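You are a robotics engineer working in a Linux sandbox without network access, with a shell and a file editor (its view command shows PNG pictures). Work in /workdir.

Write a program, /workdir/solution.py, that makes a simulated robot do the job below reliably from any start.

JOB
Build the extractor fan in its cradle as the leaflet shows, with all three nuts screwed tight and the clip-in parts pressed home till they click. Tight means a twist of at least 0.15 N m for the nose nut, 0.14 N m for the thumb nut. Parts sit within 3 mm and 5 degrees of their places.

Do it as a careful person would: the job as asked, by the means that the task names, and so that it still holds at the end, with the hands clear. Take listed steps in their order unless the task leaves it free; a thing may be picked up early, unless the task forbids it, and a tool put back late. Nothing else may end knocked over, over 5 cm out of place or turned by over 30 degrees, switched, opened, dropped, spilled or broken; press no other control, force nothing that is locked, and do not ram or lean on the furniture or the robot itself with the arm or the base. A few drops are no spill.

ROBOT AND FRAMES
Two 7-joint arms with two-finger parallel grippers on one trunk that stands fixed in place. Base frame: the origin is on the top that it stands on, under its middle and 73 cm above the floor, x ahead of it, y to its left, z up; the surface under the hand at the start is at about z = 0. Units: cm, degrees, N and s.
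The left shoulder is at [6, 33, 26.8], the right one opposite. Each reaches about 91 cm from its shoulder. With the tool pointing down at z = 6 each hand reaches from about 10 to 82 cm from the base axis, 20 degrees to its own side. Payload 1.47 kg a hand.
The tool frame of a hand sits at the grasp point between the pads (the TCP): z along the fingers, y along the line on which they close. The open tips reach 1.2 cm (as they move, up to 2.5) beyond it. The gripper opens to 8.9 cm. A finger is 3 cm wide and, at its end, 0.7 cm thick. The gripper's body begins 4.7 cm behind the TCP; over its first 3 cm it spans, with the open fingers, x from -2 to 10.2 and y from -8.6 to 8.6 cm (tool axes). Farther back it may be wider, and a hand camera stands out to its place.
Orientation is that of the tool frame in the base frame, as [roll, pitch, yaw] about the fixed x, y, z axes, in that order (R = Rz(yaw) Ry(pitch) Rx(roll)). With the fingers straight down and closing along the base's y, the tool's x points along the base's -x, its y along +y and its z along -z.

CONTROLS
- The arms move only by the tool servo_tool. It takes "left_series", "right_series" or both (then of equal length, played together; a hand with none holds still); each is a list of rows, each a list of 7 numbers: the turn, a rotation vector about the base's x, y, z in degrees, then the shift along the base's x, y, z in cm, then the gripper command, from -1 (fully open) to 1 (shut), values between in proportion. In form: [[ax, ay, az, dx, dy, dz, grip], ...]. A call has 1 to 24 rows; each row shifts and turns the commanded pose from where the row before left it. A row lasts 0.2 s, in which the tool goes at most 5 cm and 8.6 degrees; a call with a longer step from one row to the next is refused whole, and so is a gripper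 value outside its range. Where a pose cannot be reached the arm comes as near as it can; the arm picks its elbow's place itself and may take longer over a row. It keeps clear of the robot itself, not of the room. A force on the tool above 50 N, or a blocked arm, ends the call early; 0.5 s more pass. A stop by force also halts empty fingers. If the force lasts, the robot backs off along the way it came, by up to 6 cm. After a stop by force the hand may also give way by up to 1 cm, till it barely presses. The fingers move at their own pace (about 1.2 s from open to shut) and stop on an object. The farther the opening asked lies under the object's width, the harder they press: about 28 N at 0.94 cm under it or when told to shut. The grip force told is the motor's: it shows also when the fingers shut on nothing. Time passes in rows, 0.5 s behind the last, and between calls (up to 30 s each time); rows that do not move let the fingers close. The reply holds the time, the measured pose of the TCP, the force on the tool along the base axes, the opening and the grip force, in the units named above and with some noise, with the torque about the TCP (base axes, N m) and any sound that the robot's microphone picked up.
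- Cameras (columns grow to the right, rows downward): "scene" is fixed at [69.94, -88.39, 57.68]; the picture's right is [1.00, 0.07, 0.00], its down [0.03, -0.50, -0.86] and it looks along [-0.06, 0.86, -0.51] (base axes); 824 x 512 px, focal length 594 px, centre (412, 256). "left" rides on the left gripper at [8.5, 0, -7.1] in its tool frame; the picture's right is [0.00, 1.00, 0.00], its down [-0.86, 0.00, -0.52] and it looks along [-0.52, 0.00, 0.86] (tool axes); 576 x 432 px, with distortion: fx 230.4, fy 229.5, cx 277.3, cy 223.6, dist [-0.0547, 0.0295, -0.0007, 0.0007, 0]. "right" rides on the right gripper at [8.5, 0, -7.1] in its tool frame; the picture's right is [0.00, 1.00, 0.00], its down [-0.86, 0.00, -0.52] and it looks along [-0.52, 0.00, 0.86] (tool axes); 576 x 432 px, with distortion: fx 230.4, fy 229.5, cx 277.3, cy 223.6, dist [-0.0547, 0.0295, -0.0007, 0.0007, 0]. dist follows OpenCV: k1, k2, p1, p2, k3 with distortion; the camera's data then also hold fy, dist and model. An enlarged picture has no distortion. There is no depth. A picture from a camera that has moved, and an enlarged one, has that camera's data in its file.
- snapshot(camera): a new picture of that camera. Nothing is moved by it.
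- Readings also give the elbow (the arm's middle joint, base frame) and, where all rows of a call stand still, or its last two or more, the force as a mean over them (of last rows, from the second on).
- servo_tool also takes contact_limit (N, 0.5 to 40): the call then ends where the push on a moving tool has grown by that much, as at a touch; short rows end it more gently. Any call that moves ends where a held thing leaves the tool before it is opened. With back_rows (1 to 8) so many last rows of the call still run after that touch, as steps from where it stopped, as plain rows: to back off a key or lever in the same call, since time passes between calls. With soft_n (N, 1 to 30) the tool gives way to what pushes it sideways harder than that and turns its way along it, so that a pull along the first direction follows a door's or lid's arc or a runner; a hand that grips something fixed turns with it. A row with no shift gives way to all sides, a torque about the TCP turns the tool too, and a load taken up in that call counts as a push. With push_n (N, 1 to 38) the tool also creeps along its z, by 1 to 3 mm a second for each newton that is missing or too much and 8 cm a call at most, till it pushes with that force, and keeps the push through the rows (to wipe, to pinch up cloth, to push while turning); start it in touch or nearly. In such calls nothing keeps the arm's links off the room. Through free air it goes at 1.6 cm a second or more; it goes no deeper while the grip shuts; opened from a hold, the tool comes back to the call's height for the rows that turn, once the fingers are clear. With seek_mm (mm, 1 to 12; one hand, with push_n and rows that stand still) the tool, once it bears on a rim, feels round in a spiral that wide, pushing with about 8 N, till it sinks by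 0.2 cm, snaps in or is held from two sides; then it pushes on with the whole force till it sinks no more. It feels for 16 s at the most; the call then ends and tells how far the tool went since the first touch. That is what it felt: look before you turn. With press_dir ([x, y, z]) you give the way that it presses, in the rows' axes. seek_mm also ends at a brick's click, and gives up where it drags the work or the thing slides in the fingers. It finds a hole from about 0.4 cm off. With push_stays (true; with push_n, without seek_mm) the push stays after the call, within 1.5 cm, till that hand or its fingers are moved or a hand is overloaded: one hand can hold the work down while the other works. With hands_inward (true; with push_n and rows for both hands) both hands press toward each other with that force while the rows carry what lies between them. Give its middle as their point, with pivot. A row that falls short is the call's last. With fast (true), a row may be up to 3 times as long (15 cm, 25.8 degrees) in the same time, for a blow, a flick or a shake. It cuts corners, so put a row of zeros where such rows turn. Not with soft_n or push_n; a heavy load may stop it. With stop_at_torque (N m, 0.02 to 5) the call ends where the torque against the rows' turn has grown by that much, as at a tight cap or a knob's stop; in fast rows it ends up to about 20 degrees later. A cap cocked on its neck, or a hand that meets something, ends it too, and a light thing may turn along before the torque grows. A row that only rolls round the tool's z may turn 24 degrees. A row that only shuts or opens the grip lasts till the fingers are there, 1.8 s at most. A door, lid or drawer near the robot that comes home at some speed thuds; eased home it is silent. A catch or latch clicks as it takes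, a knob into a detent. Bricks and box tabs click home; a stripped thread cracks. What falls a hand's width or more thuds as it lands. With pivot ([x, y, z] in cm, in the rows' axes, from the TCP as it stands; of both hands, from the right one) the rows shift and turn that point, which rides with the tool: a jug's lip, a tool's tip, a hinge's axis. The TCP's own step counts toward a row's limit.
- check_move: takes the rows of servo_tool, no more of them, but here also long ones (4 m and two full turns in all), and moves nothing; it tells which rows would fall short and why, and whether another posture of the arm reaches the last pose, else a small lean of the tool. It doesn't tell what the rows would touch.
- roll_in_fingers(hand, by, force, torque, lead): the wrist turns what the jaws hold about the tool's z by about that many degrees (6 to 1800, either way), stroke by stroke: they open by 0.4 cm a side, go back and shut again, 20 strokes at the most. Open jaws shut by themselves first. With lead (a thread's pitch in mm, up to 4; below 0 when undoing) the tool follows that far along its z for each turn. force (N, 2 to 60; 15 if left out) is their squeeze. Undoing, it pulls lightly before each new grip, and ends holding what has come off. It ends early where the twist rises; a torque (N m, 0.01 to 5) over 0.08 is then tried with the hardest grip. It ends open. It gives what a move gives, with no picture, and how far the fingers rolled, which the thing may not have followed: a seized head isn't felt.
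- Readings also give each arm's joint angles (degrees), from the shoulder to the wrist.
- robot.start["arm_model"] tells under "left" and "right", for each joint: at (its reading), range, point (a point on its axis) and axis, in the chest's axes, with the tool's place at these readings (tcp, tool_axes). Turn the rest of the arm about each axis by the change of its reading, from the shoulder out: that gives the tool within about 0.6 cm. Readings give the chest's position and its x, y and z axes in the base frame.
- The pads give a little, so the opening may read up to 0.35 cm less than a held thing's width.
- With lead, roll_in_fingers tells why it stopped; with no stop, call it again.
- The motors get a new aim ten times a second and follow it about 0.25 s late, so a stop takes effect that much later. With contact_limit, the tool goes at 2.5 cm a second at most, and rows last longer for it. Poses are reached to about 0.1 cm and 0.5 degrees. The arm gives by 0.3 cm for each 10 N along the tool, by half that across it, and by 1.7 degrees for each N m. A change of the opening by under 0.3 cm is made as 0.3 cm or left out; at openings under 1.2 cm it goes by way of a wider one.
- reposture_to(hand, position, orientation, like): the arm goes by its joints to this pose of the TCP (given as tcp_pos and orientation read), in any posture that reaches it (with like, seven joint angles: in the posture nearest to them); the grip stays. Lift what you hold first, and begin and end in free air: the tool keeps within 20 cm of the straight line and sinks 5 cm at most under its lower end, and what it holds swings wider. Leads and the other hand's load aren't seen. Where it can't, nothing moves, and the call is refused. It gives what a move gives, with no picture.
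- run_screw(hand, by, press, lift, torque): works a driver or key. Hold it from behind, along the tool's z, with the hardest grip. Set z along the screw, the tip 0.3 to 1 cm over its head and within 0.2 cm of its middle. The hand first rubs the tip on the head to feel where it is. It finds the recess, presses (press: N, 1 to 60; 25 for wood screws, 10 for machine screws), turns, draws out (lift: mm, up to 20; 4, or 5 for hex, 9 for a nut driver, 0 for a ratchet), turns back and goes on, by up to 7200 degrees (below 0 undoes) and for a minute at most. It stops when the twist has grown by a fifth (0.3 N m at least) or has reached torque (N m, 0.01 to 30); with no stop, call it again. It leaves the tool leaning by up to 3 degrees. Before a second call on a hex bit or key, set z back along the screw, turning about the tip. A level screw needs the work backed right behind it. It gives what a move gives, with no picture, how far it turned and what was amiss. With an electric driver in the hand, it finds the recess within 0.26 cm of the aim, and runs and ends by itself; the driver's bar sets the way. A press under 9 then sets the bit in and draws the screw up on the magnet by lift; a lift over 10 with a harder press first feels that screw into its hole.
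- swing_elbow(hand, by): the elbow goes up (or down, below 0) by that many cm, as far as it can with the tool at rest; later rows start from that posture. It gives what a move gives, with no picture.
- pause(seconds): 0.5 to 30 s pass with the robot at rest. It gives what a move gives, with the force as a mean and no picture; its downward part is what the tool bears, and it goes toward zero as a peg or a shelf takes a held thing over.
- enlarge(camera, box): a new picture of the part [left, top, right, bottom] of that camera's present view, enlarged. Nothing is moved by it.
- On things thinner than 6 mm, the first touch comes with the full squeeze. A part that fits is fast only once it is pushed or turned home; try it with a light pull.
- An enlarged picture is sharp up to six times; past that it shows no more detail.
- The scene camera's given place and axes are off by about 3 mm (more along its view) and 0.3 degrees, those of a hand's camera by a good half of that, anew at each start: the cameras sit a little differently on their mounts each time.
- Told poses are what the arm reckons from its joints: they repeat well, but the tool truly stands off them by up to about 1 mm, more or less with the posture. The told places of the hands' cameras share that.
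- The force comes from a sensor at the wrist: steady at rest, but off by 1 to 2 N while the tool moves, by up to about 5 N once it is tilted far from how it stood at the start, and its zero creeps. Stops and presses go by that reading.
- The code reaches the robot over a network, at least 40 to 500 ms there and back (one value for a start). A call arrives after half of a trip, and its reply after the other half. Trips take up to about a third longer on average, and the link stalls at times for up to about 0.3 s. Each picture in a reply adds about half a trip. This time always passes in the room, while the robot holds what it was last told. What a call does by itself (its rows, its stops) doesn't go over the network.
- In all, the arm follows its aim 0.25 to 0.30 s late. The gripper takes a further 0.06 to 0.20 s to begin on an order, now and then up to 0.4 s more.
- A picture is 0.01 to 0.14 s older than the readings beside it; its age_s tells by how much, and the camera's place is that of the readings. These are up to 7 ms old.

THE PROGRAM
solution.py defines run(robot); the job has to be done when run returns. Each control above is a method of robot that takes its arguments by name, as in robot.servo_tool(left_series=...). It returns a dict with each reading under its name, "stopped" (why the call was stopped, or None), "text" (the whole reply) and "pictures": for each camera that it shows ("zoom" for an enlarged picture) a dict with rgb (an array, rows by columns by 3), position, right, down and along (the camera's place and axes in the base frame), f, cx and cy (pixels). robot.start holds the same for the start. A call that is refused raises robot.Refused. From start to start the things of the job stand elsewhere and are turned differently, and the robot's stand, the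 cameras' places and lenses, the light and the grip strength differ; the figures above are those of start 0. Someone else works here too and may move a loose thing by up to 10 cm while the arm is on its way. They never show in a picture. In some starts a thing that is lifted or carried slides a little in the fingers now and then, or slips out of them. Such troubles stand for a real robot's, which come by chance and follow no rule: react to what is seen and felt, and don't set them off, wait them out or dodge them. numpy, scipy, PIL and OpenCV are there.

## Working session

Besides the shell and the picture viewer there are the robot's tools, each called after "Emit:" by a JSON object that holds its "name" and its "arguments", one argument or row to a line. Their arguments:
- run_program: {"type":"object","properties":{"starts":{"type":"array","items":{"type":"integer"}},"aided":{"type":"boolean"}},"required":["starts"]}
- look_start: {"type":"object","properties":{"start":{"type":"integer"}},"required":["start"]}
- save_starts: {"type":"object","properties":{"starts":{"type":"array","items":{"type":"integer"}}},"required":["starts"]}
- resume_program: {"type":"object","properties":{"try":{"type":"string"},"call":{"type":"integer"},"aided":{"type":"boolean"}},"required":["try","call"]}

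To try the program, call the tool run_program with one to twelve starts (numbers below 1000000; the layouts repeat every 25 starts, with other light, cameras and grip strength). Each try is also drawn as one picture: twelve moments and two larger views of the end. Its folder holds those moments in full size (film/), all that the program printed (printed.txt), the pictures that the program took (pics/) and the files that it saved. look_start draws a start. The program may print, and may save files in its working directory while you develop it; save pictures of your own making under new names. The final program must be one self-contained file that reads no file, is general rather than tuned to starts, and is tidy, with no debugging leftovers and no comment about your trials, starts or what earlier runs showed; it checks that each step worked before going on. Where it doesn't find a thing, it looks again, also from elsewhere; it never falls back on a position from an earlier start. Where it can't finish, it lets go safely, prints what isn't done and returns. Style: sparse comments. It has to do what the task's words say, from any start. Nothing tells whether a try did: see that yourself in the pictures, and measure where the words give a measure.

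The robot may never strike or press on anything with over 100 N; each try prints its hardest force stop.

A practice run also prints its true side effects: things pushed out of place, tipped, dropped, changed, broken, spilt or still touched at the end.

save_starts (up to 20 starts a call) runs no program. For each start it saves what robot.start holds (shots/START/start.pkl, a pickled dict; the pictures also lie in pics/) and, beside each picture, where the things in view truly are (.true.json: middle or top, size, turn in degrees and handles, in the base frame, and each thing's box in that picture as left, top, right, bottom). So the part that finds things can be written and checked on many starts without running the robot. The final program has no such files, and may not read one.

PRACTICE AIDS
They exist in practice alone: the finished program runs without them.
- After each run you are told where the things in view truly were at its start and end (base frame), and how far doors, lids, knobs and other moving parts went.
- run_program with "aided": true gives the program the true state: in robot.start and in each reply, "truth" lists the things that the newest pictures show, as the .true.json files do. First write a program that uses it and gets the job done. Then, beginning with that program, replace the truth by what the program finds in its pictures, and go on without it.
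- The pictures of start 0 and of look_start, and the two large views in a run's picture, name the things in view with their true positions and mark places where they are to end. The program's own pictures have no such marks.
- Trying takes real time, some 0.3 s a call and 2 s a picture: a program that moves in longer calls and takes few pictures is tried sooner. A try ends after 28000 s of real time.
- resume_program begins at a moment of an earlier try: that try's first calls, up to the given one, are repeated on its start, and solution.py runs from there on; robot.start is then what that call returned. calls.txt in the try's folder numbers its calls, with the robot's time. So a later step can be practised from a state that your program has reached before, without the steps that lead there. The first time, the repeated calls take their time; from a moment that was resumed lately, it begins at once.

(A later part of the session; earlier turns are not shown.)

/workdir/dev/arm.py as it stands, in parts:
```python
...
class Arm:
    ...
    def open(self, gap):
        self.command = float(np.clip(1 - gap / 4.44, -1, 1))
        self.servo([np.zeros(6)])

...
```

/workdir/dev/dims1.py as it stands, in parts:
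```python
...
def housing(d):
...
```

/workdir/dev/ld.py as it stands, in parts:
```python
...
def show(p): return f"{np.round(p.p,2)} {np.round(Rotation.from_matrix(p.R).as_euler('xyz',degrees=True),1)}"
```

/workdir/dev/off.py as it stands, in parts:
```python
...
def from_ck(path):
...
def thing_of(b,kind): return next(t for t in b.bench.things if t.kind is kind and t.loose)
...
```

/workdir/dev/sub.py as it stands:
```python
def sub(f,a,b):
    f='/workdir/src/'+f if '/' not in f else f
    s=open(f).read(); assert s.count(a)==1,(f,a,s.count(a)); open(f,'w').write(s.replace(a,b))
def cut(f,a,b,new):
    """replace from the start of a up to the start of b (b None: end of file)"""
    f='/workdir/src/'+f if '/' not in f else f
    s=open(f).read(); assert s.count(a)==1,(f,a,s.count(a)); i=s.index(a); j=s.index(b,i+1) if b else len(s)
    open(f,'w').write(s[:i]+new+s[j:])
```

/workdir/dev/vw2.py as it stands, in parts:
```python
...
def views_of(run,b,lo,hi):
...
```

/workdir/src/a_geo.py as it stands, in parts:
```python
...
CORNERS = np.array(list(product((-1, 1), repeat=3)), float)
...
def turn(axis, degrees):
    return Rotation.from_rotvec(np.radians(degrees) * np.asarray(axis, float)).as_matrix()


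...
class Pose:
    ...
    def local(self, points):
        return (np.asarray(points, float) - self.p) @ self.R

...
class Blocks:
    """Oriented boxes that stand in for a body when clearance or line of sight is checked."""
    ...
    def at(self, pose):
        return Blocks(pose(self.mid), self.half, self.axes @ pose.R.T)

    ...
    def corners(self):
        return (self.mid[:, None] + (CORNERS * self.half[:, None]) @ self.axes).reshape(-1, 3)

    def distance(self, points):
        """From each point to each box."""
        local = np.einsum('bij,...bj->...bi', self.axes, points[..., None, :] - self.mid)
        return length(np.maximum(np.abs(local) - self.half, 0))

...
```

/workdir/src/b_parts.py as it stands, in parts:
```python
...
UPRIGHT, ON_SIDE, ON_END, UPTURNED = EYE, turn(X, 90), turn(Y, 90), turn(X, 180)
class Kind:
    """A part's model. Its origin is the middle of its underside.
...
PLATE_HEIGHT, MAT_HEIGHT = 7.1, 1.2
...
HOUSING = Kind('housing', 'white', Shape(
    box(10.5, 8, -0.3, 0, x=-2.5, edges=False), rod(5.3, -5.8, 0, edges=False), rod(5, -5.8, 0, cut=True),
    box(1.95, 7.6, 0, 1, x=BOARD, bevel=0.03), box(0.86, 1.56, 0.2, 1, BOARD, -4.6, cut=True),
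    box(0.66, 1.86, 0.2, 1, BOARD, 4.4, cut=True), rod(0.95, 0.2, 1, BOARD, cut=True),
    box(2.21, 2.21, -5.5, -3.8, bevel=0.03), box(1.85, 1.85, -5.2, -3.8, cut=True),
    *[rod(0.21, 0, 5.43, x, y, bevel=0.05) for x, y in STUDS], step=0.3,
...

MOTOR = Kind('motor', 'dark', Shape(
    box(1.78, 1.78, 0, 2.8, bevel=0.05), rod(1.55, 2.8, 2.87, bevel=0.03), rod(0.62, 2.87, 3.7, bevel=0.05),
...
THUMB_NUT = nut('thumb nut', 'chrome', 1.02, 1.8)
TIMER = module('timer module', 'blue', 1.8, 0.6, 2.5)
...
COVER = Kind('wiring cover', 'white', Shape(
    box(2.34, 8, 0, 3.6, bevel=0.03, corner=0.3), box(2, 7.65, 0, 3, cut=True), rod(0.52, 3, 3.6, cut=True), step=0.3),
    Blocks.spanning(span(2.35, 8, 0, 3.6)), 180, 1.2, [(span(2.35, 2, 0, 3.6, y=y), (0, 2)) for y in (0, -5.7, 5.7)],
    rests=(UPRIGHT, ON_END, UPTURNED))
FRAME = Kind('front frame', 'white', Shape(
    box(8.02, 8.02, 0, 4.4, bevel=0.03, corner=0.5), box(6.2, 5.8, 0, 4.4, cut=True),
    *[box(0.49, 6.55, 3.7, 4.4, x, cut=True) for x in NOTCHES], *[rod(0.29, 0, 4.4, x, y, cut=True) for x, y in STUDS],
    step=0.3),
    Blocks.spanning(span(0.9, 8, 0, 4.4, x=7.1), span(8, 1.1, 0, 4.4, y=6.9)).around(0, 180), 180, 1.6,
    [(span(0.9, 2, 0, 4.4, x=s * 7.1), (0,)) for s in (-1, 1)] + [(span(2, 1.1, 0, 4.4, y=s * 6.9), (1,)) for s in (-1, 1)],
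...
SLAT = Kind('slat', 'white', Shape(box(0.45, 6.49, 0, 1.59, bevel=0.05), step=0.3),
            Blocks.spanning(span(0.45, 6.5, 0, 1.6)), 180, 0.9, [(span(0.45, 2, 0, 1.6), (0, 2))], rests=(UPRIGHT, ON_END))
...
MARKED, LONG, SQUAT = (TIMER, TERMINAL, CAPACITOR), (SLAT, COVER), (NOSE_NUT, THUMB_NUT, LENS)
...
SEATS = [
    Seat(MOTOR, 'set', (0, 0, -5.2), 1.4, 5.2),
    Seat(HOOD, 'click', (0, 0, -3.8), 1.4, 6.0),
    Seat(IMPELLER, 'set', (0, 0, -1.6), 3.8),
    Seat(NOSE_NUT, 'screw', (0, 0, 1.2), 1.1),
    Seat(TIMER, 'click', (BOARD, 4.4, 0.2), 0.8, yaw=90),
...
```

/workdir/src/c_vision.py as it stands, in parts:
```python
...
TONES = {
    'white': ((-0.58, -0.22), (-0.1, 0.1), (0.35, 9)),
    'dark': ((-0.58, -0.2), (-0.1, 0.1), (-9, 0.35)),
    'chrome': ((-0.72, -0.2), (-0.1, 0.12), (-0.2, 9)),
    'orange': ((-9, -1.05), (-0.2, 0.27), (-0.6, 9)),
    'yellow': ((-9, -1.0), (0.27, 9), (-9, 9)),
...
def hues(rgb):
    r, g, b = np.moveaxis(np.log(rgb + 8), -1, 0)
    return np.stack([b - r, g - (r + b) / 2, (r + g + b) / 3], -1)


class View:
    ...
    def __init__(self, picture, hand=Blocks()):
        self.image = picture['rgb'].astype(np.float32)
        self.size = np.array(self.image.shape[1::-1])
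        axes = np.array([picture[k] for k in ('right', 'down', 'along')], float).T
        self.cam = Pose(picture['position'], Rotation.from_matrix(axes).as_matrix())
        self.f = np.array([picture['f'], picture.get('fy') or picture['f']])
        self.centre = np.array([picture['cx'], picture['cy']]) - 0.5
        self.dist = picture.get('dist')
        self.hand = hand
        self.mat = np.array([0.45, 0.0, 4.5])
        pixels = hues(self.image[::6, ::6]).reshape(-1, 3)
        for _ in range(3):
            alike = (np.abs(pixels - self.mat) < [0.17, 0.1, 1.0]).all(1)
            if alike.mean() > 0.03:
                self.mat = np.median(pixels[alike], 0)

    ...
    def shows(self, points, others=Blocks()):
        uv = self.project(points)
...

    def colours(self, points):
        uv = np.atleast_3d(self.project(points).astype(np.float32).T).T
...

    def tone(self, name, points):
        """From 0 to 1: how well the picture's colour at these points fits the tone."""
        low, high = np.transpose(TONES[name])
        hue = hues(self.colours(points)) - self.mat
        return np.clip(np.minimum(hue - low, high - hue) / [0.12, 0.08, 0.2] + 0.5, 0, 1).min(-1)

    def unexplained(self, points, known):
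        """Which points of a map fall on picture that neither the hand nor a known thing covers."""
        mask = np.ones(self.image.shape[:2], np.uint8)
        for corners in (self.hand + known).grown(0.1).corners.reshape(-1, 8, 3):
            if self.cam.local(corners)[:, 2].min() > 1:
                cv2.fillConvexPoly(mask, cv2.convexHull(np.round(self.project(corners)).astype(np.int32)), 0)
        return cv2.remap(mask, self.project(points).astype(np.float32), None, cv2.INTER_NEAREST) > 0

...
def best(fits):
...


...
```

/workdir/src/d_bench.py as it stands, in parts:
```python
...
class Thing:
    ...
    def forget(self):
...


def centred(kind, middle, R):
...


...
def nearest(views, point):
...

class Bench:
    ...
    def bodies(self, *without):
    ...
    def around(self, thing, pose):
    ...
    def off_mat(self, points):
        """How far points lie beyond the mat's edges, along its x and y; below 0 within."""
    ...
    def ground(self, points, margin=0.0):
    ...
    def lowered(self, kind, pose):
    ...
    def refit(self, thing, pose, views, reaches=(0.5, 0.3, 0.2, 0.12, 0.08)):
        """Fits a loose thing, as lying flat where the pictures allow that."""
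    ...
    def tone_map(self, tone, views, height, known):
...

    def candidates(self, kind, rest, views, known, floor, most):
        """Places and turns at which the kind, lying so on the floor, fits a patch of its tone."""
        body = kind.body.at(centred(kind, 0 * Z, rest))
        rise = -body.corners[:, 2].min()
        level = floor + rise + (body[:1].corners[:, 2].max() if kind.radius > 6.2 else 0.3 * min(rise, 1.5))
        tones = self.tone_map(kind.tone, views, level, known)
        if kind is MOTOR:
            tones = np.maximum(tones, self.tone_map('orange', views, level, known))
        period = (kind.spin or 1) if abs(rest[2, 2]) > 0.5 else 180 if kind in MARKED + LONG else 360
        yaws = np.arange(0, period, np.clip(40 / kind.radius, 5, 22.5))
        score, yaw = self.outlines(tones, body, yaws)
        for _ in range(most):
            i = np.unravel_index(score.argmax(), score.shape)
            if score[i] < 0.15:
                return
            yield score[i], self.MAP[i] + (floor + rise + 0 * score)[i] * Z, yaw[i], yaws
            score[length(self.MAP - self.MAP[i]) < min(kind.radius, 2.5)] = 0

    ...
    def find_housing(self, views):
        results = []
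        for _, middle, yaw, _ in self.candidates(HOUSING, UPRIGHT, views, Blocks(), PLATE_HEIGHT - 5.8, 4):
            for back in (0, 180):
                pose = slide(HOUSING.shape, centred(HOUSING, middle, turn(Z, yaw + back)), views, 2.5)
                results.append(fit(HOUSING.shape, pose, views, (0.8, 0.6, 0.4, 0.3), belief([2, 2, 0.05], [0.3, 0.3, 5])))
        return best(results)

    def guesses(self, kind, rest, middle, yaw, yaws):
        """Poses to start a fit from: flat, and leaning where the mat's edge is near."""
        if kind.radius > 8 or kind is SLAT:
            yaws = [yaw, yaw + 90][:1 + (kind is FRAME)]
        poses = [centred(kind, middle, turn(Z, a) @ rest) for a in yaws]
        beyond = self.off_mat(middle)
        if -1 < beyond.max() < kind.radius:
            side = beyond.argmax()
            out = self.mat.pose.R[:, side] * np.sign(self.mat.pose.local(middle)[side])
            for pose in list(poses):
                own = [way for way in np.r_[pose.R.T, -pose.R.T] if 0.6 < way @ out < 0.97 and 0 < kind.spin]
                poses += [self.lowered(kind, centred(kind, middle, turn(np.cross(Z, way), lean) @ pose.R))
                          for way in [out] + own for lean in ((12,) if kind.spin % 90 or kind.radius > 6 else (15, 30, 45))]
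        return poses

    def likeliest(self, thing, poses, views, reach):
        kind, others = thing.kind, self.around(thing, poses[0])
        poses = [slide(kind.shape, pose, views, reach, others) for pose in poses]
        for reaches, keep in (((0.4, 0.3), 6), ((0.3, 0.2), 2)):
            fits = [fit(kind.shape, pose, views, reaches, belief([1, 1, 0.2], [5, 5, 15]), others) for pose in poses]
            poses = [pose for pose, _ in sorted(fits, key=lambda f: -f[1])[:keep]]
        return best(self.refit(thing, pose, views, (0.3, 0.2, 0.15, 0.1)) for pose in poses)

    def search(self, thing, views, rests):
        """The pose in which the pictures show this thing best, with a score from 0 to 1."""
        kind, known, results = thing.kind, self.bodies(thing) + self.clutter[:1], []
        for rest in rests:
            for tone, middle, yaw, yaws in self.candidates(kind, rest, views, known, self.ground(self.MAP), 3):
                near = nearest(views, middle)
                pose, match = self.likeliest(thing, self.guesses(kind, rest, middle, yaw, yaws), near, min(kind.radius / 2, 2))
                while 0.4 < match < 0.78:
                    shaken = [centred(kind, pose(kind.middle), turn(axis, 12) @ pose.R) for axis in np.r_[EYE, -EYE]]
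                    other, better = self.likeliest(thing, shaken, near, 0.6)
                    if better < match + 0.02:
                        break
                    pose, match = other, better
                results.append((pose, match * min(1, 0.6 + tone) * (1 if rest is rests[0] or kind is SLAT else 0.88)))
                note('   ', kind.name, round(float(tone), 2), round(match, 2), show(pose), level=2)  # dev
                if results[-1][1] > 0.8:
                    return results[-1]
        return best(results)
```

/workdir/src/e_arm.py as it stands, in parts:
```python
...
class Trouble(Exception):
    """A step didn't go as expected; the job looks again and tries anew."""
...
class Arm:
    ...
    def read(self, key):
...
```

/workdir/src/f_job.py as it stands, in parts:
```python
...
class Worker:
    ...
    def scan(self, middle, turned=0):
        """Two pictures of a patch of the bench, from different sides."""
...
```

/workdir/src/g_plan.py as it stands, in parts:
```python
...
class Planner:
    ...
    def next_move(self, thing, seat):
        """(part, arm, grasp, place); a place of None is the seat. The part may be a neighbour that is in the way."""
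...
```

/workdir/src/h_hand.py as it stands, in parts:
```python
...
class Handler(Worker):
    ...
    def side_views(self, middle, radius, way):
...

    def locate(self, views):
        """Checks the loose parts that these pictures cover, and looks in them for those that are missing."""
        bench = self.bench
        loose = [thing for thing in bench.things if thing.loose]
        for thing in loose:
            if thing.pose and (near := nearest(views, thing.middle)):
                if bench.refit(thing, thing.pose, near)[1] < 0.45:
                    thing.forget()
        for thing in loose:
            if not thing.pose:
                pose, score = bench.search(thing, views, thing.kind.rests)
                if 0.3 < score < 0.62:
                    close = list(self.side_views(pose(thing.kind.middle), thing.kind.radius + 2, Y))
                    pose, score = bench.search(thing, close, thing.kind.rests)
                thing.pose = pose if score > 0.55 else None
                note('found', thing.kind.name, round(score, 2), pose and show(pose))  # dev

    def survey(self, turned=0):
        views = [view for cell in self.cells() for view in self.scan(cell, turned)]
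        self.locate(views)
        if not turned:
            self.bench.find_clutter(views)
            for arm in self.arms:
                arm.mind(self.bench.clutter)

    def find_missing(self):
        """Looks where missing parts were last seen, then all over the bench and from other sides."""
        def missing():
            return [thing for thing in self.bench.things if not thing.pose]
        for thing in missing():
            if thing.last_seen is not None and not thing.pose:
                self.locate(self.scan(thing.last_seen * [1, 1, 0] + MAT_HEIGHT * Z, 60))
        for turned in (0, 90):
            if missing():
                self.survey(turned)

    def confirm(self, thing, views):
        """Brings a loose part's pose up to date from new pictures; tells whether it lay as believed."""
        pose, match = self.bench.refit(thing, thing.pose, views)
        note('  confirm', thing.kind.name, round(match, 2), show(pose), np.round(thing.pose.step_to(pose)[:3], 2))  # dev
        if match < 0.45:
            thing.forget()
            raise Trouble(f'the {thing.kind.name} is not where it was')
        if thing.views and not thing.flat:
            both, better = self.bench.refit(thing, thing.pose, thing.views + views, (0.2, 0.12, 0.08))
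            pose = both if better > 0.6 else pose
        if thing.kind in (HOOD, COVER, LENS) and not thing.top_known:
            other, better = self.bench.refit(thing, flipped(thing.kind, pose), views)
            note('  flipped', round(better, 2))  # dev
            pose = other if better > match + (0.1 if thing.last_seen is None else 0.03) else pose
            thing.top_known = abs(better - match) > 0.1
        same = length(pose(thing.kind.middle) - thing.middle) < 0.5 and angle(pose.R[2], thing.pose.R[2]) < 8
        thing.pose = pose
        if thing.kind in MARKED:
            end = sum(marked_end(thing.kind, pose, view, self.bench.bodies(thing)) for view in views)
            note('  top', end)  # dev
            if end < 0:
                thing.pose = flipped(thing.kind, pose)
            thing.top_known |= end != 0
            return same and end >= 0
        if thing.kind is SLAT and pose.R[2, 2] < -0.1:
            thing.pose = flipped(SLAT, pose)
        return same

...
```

View /tmp/m.png

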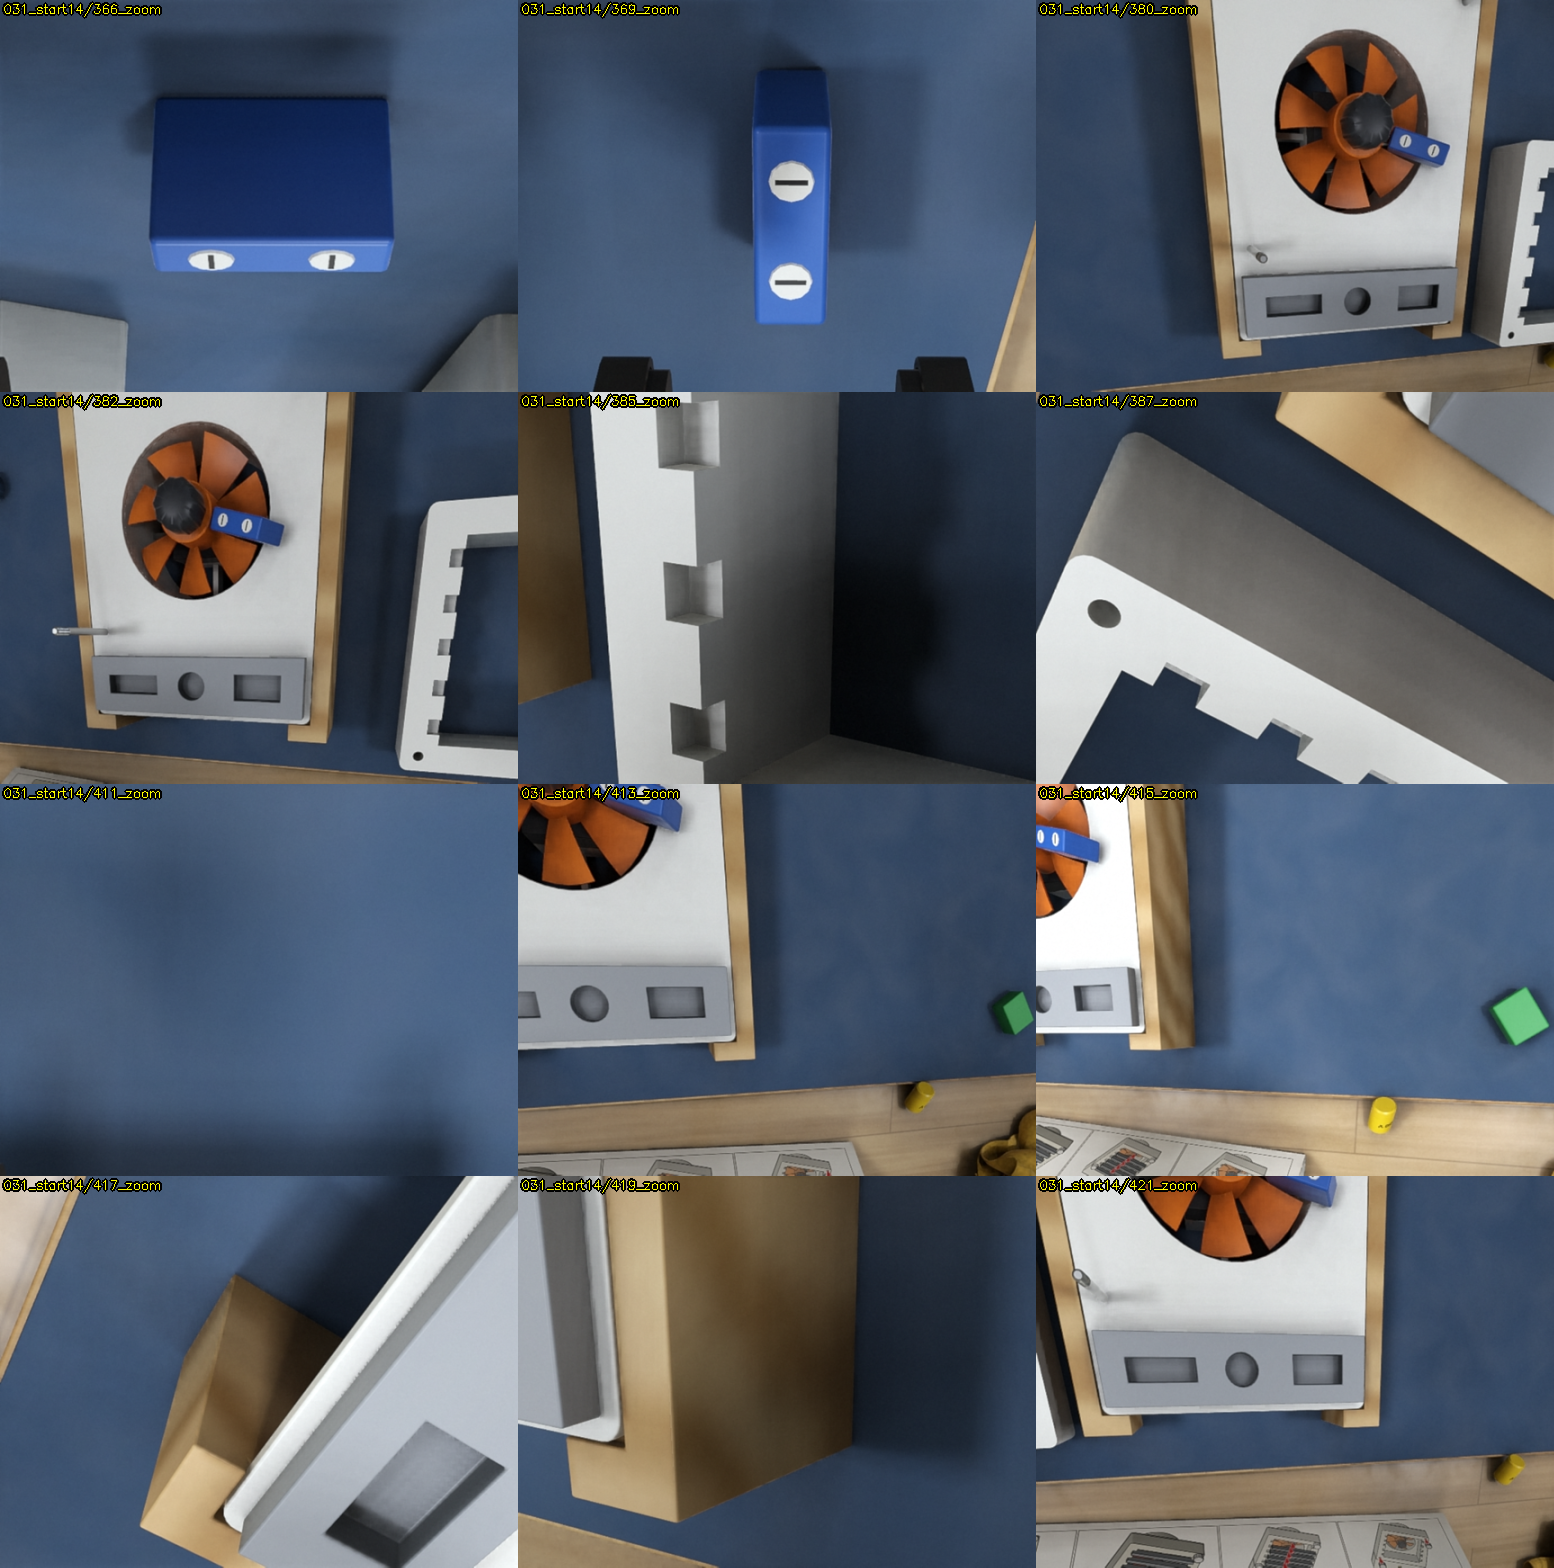

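```bash
cd /workdir && grep -n "tone" src/*.py | grep -v "^src/d_bench" | cut -c1-150; python3 - <<'E'
exec(open('/workdir/dev/sub.py').read())
cut('c_vision.py','    def tone(self, name, points):','    def unexplained(','''    def tone(self, name, points):
        """From 0 to 1: how well the picture's colour at these points fits the tone."""
        hue = hues(self.colours(points))
        if name == 'dull':
            return np.clip(2 * (self.white - hue[..., 2]), 0, 1)
        if name == 'dark or copper':
            return np.maximum(self.tone('dark', points), self.tone('orange', points))
        low, high = np.transpose(TONES[name]) + self.mat
        return np.clip(np.minimum(hue - low, high - hue) / [0.12, 0.08, 0.2] + 0.5, 0, 1).min(-1)

''')
sub('c_vision.py',"""        for _ in range(3):
            alike =""","""        self.white = np.percentile(pixels[:, 2], 85)
        for _ in range(3):
            alike =""")
sub('b_parts.py',"MOTOR = Kind('motor', 'dark',","MOTOR = Kind('motor', 'dark or copper',")
cut('d_bench.py','    def candidates(','        period = (kind.spin','''    def candidates(self, kind, tone, rest, views, known, floor, most):
        """Places and turns at which the kind, lying so on the floor, fits a patch of the tone."""
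        body = kind.body.at(centred(kind, 0 * Z, rest))
        rise = -body.corners[:, 2].min()
        level = floor + rise + (body[:1].corners[:, 2].max() if kind.radius > 6.2 else 0.3 * min(rise, 1.5))
        tones = self.tone_map(tone, views, level, known) * (floor > -1)
''')
sub('d_bench.py',"""            yield score[i], self.MAP[i] + (floor + rise + 0 * score)[i] * Z, yaw[i], yaws
""","""            yield self.MAP[i] + (floor + rise + 0 * score)[i] * Z, yaw[i], yaws
""")
sub('d_bench.py',"for _, middle, yaw, _ in self.candidates(HOUSING, UPRIGHT,","for middle, yaw, _ in self.candidates(HOUSING, 'white', UPRIGHT,")
cut('d_bench.py','    def guesses(','    def likeliest(','''    def guesses(self, kind, rest, middle, yaw, yaws):
        """Poses to start a fit from: flat, and leaning where the mat's edge is near or the fan lies under it."""
        if kind.radius > 8 or kind is SLAT:
            yaws = [yaw, yaw + 90][:1 + (kind is FRAME)]
        poses = [centred(kind, middle, turn(Z, a) @ rest) for a in yaws]
        beyond = self.off_mat(middle)
        if middle[2] > PLATE_HEIGHT:
            leans = (10, -10) if kind.radius > 6 else (25, -25)
            poses += [centred(kind, middle, turn(Z, a) @ turn(axis, lean) @ rest) for a, axis, lean in product(yaws, (X, Y), leans)]
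        elif -1 < beyond.max() < kind.radius:
            side = beyond.argmax()
            out = self.mat.pose.R[:, side] * np.sign(self.mat.pose.local(middle)[side])
            for pose in list(poses):
                own = [way for way in np.r_[pose.R.T, -pose.R.T] if 0.6 < way @ out < 0.97 and 0 < kind.spin]
                poses += [self.lowered(kind, centred(kind, middle, turn(np.cross(Z, way), lean) @ pose.R))
                          for way in [out] + own for lean in ((12,) if kind.spin % 90 or kind.radius > 6 else (15, 30, 45))]
        return poses

''')
cut('d_bench.py','    def search(',None,'''    def credible(self, thing, pose, views):
        """From 0 to 1: whether the thing shows its own colour at this pose, and stands clear of the others."""
        kind, others = thing.kind, self.around(thing, pose)
        points = pose(np.concatenate([handle.mid + 0.55 * handle.half * CORNERS for handle, _ in kind.handles]))
        tones = np.concatenate([view.tone(kind.tone, points)[view.shows(points, others)] for view in views] + [[0]])
        return min(1, 0.25 + 1.3 * tones.mean()) * (others.distance(points).min() > 0)

    def sightings(self, thing, views, on_fan):
        """Where the thing may lie: (rest, middle, likeliest yaw, all yaws)."""
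        kind, tone = thing.kind, thing.kind.tone
        floors, known = [self.ground(self.MAP)], self.bodies(thing) + self.clutter[:1]
        if on_fan:
            over = (np.abs(self.housing.pose.local(self.MAP)[..., :2] + [2.5, 0]) < [13, 11]).all(-1)
            tall = any(t.kind in (COVER, FRAME) and not t.loose for t in self.things)
            floors = [np.where(over, PLATE_HEIGHT + rise, -9) for rise in (4.3, 0.1)[not tall:]]
            known = sum((t.body for t in self.things if t.pose and t.kind is kind), Blocks())
            tone = 'dull' if kind in (SLAT, THUMB_NUT) else tone
        for floor, rest in product(floors, kind.rests):
            yield from ((rest, *place) for place in self.candidates(kind, tone, rest, views, known, floor, 3))

    def search(self, thing, views, on_fan=False):
        """The pose in which the pictures show this thing best, with a score from 0 to 1."""
        kind, results = thing.kind, []
        for rest, middle, yaw, yaws in self.sightings(thing, views, on_fan):
            near = nearest(views, middle)
            pose, match = self.likeliest(thing, self.guesses(kind, rest, middle, yaw, yaws), near, min(kind.radius / 2, 2))
            while 0.4 < match < 0.78:
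                shaken = [centred(kind, pose(kind.middle), turn(axis, 12) @ pose.R) for axis in np.r_[EYE, -EYE]]
                other, better = self.likeliest(thing, shaken, near, 0.6)
                if better < match + 0.02:
                    break
                pose, match = other, better
            results.append((pose, match * self.credible(thing, pose, near) * (1 if rest is kind.rests[0] or kind is SLAT else 0.88)))
            note('   ', kind.name, round(match, 2), round(results[-1][1], 2), show(pose), level=2)  # dev
            if results[-1][1] > 0.8:
                break
        return best(results)
''')
cut('h_hand.py','    def locate(self','    def survey(','''    def locate(self, views, on_fan=False):
        """Checks the loose parts that these pictures cover, and looks in them for those that are missing."""
        bench = self.bench
        loose = [thing for thing in bench.things if thing.loose]
        for thing in loose:
            if thing.pose and (near := nearest(views, thing.middle)):
                if bench.refit(thing, thing.pose, near)[1] < 0.45:
                    thing.forget()
        for thing in loose:
            if not thing.pose:
                pose, score = bench.search(thing, views, on_fan)
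                if 0.3 < score < 0.62:
                    close = list(self.side_views(pose(thing.kind.middle), thing.kind.radius + 2, Y))
                    pose, score = bench.search(thing, close, on_fan)
                thing.pose = pose if score > 0.55 else None
                note('found', thing.kind.name, 'on fan' * on_fan, round(score, 2), pose and show(pose))  # dev

''')
cut('h_hand.py','    def find_missing(','    def confirm(','''    def find_missing(self):
        """Looks where missing parts were last seen, then on the fan and all over the bench, and from other sides."""
        def missing():
            return [thing for thing in self.bench.things if not thing.pose]
        for thing in missing():
            if thing.last_seen is not None and not thing.pose:
                self.locate(self.scan(thing.last_seen * [1, 1, 0] + MAT_HEIGHT * Z, 60))
        for turned in (0, 90):
            if any(thing.last_seen is not None for thing in missing()):
                self.locate(list(self.side_views(self.bench.housing.pose([-2.5, 0, 2]), 9, turn(Z, turned) @ [0, 0.6, 0])), True)
            if missing():
                self.survey(turned)

''')
sub('h_hand.py',"""        if match < 0.45:
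            thing.forget()
            raise Trouble(f'the {thing.kind.name} is not where""","""        if match * self.bench.credible(thing, pose, views) < (0.66 if thing.kind in (FRAME, *LONG) else 0.45):
            thing.forget()
            raise Trouble(f'the {thing.kind.name} is not where""")
sub('h_hand.py',"note('  confirm', thing.kind.name, round(match, 2),","note('  confirm', thing.kind.name, round(match, 2), round(self.bench.credible(thing, pose, views), 2),")
E
./build.sh; cat dev/t5.py; cat > /tmp/c.py <<'E'
exec(open('/workdir/dev/vw2.py').read().split("\nif __name__")[0])
note=lambda *a,level=1: print(*a)
run='031_start14'; b=from_ck(run+'/ck04.pkl'); V=views_of(run,b,380,382); t=thing_of(b,TIMER); t.forget()
for on in (False,True):
    t0=time.time(); p,s=b.bench.search(t,V,on); print(on,round(s,2),p and show(p),p and np.round(p(TIMER.middle),2),round(time.time()-t0))
t.pose=p; t.top_known=True
for k in range(3):
    m=b.planner.next_move(t,SEATS[4]); print(m and (m[0].kind.name,m[1].side,m[2].width,m[2].slack,show(t.pose*m[2].hold),m[3] and show(m[3])))
    if not m or m[3] is None: break
    t.pose=m[3]
E
python3 /tmp/c.py 2>&1 | grep -v -i warn
```

```text
src/b_parts.py:15:    def __init__(self, name, tone, shape, body, spin, tips=0.0, handles=None, rests=(UPRIGHT, ON_SIDE, UPTURNED)):
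src/b_parts.py:16:        self.name, self.tone, self.shape, self.body = name, tone, shape, body
src/b_parts.py:35:def nut(name, tone, r, top):
src/b_parts.py:37:    return Kind(name, tone, shape, Blocks.disc(r, 0, top), 0, 0.3, [(span(r, r, 0, 1.55), (0, 1))])
src/b_parts.py:40:def module(name, tone, hx, hy, top):
src/b_parts.py:41:    return Kind(name, tone, Shape(box(hx, hy, 0, top, bevel=0.08)), Blocks.spanning(span(hx, hy, 0, top)), 180, 1.05,
src/c_vision.py:66:    def tone(self, name, points):
src/c_vision.py:67:        """From 0 to 1: how well the picture's colour at these points fits the tone."""
1800 solution.py
exec(open('/workdir/dev/t1.py').read().split("if __name__")[0])
VERB='-v' in sys.argv
def note(*a,level=1):
    if level<=1 or VERB: print(*a)
def load(s):
    f=sorted(glob.glob(f'/workdir/runs/01[78]_start{s}/log.pkl'))[-1]
    H,P=pickle.load(open(f,'rb'))
    b=Bench(); b.housing.pose=Pose(*H); b.mat.pose=b.housing.pose*MAT_UNDER_HOUSING
    return b,[View(p,Blocks(*p['hand'])) for p in P]
def one(s):
    b,V=load(s); T=truth(s); out=[]; t0=time.time()
    for th in b.things:
        p,sc=b.search(th,V,th.kind.rests[:1+(th.kind is SLAT)])
        if p is None: out.append(f'{th.kind.name} NONE'); continue
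        if sc>0.3: th.pose=p
        c=p((th.kind.body.corners.min(0)+th.kind.body.corners.max(0))/2); tt=min([t for k,t in T if k is th.kind],key=lambda t:length(t['centre']-c))
        e=length(tt['centre']-c); dt=p.tilt-tt['tilt']
        if th.kind is SLAT and e>3 and sc>.6: continue
        if e>.35 or sc<.7 or abs(dt)>4 or VERB: out.append(f"{th.kind.name} score {sc:.2f} err {e:.2f} tilt {p.tilt:.0f}/{tt['tilt']} at {tt['centre']}")
    b.find_clutter(V)
    return f'start {s} {time.time()-t0:.1f}s\n'+'\n'.join('   '+o for o in out)
if __name__=='__main__':
    from multiprocessing import Pool
    S=[int(a) for a in sys.argv[1:] if a.isdigit()]
    cv2.setNumThreads(1)
    with Pool(2) as p:
        for r in p.imap(one,S): print(r,flush=True)
  t0=time.time(); p,s=b.bench.search(t,V,on); print(on,round(s,2),p and show(p),p and np.round(p(TIMER.middle),2),round(time.time()-t0))
    timer module 0.65 0.0 [ 54.66 -24.73   1.79] [  90.    -0.  -169.9]
    timer module 0.89 0.0 [ 49.16 -21.7    1.19] [60.6  0.3 -0. ]
    timer module 0.9 0.0 [ 45.43 -23.9    2.38] [117.8  -1.3 179.8]
    timer module 0.86 0.0 [ 42.93 -16.07   1.2 ] [ -3.6  -0.3 179.2]
    timer module 0.81 0.0 [42.41  0.73  1.2 ] [ 0.  -0.  20.1]
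    timer module 0.7 0.0 [ 54.35 -22.95   1.2 ] [-0.   0.   9.1]
    timer module 0.86 0.0 [40.8  -0.08  3.  ] [ 176.8   90.  -161.1]
    timer module 0.69 0.0 [ 53.6  -22.76   3.  ] [ 175.3   90.  -175.3]
    timer module 0.76 0.0 [ 43.54 -16.06   3.  ] [  28.5   87.8 -152.3]
False 0.0 [ 54.66 -24.73   1.79] [  90.    -0.  -169.9] [ 54.44 -23.5    1.79] 3
    timer module 0.48 0.0 [55.03 -9.95  8.03] [100.3  21.4  29.6]
    timer module 0.0 0.0 [ 63.11 -15.73   7.8 ] [90.  0.  0.]
    timer module 0.0 0.0 [62.86  3.02  7.8 ] [90.  0.  0.]
    timer module 0.71 0.0 [ 54.22 -11.74   6.73] [-7.3 18.7 71.5]
    timer module 0.67 0.52 [ 55.55 -10.32   7.04] [-12.7 -22.5  81.4]
    timer module 0.0 0.0 [62.86  2.52  7.2 ] [0. 0. 0.]
    timer module 0.6 0.29 [ 55.96 -11.39   9.43] [105.9  65.9 -93.1]
    timer module 0.71 0.52 [ 53.63 -12.63   9.18] [-162.6   64.8  -90.1]
    timer module 0.0 0.0 [ 61.86 -18.23   9.  ] [-0. 90.  0.]
True 0.52 [ 53.63 -12.63   9.18] [-162.6   64.8  -90.1] [ 54.01 -11.55   8.68] 7
('timer module', 'right', np.float64(1.2), 0.6, '[ 53.85 -11.37  10.24] [172.6   4.7  73.5]', '[47.04 11.21  3.  ] [-12.5  90.    0. ]')
('timer module', 'left', np.float64(1.2), 0.6, '[49.82 11.83  6.16] [180.   35.   12.5]', '[65.26  7.47  1.2 ] [   0.     0.  -107.5]')
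('timer module', 'left', np.float64(1.2), 0.6, '[65.26  7.47  4.71] [180.    0.   72.5]', None)
```

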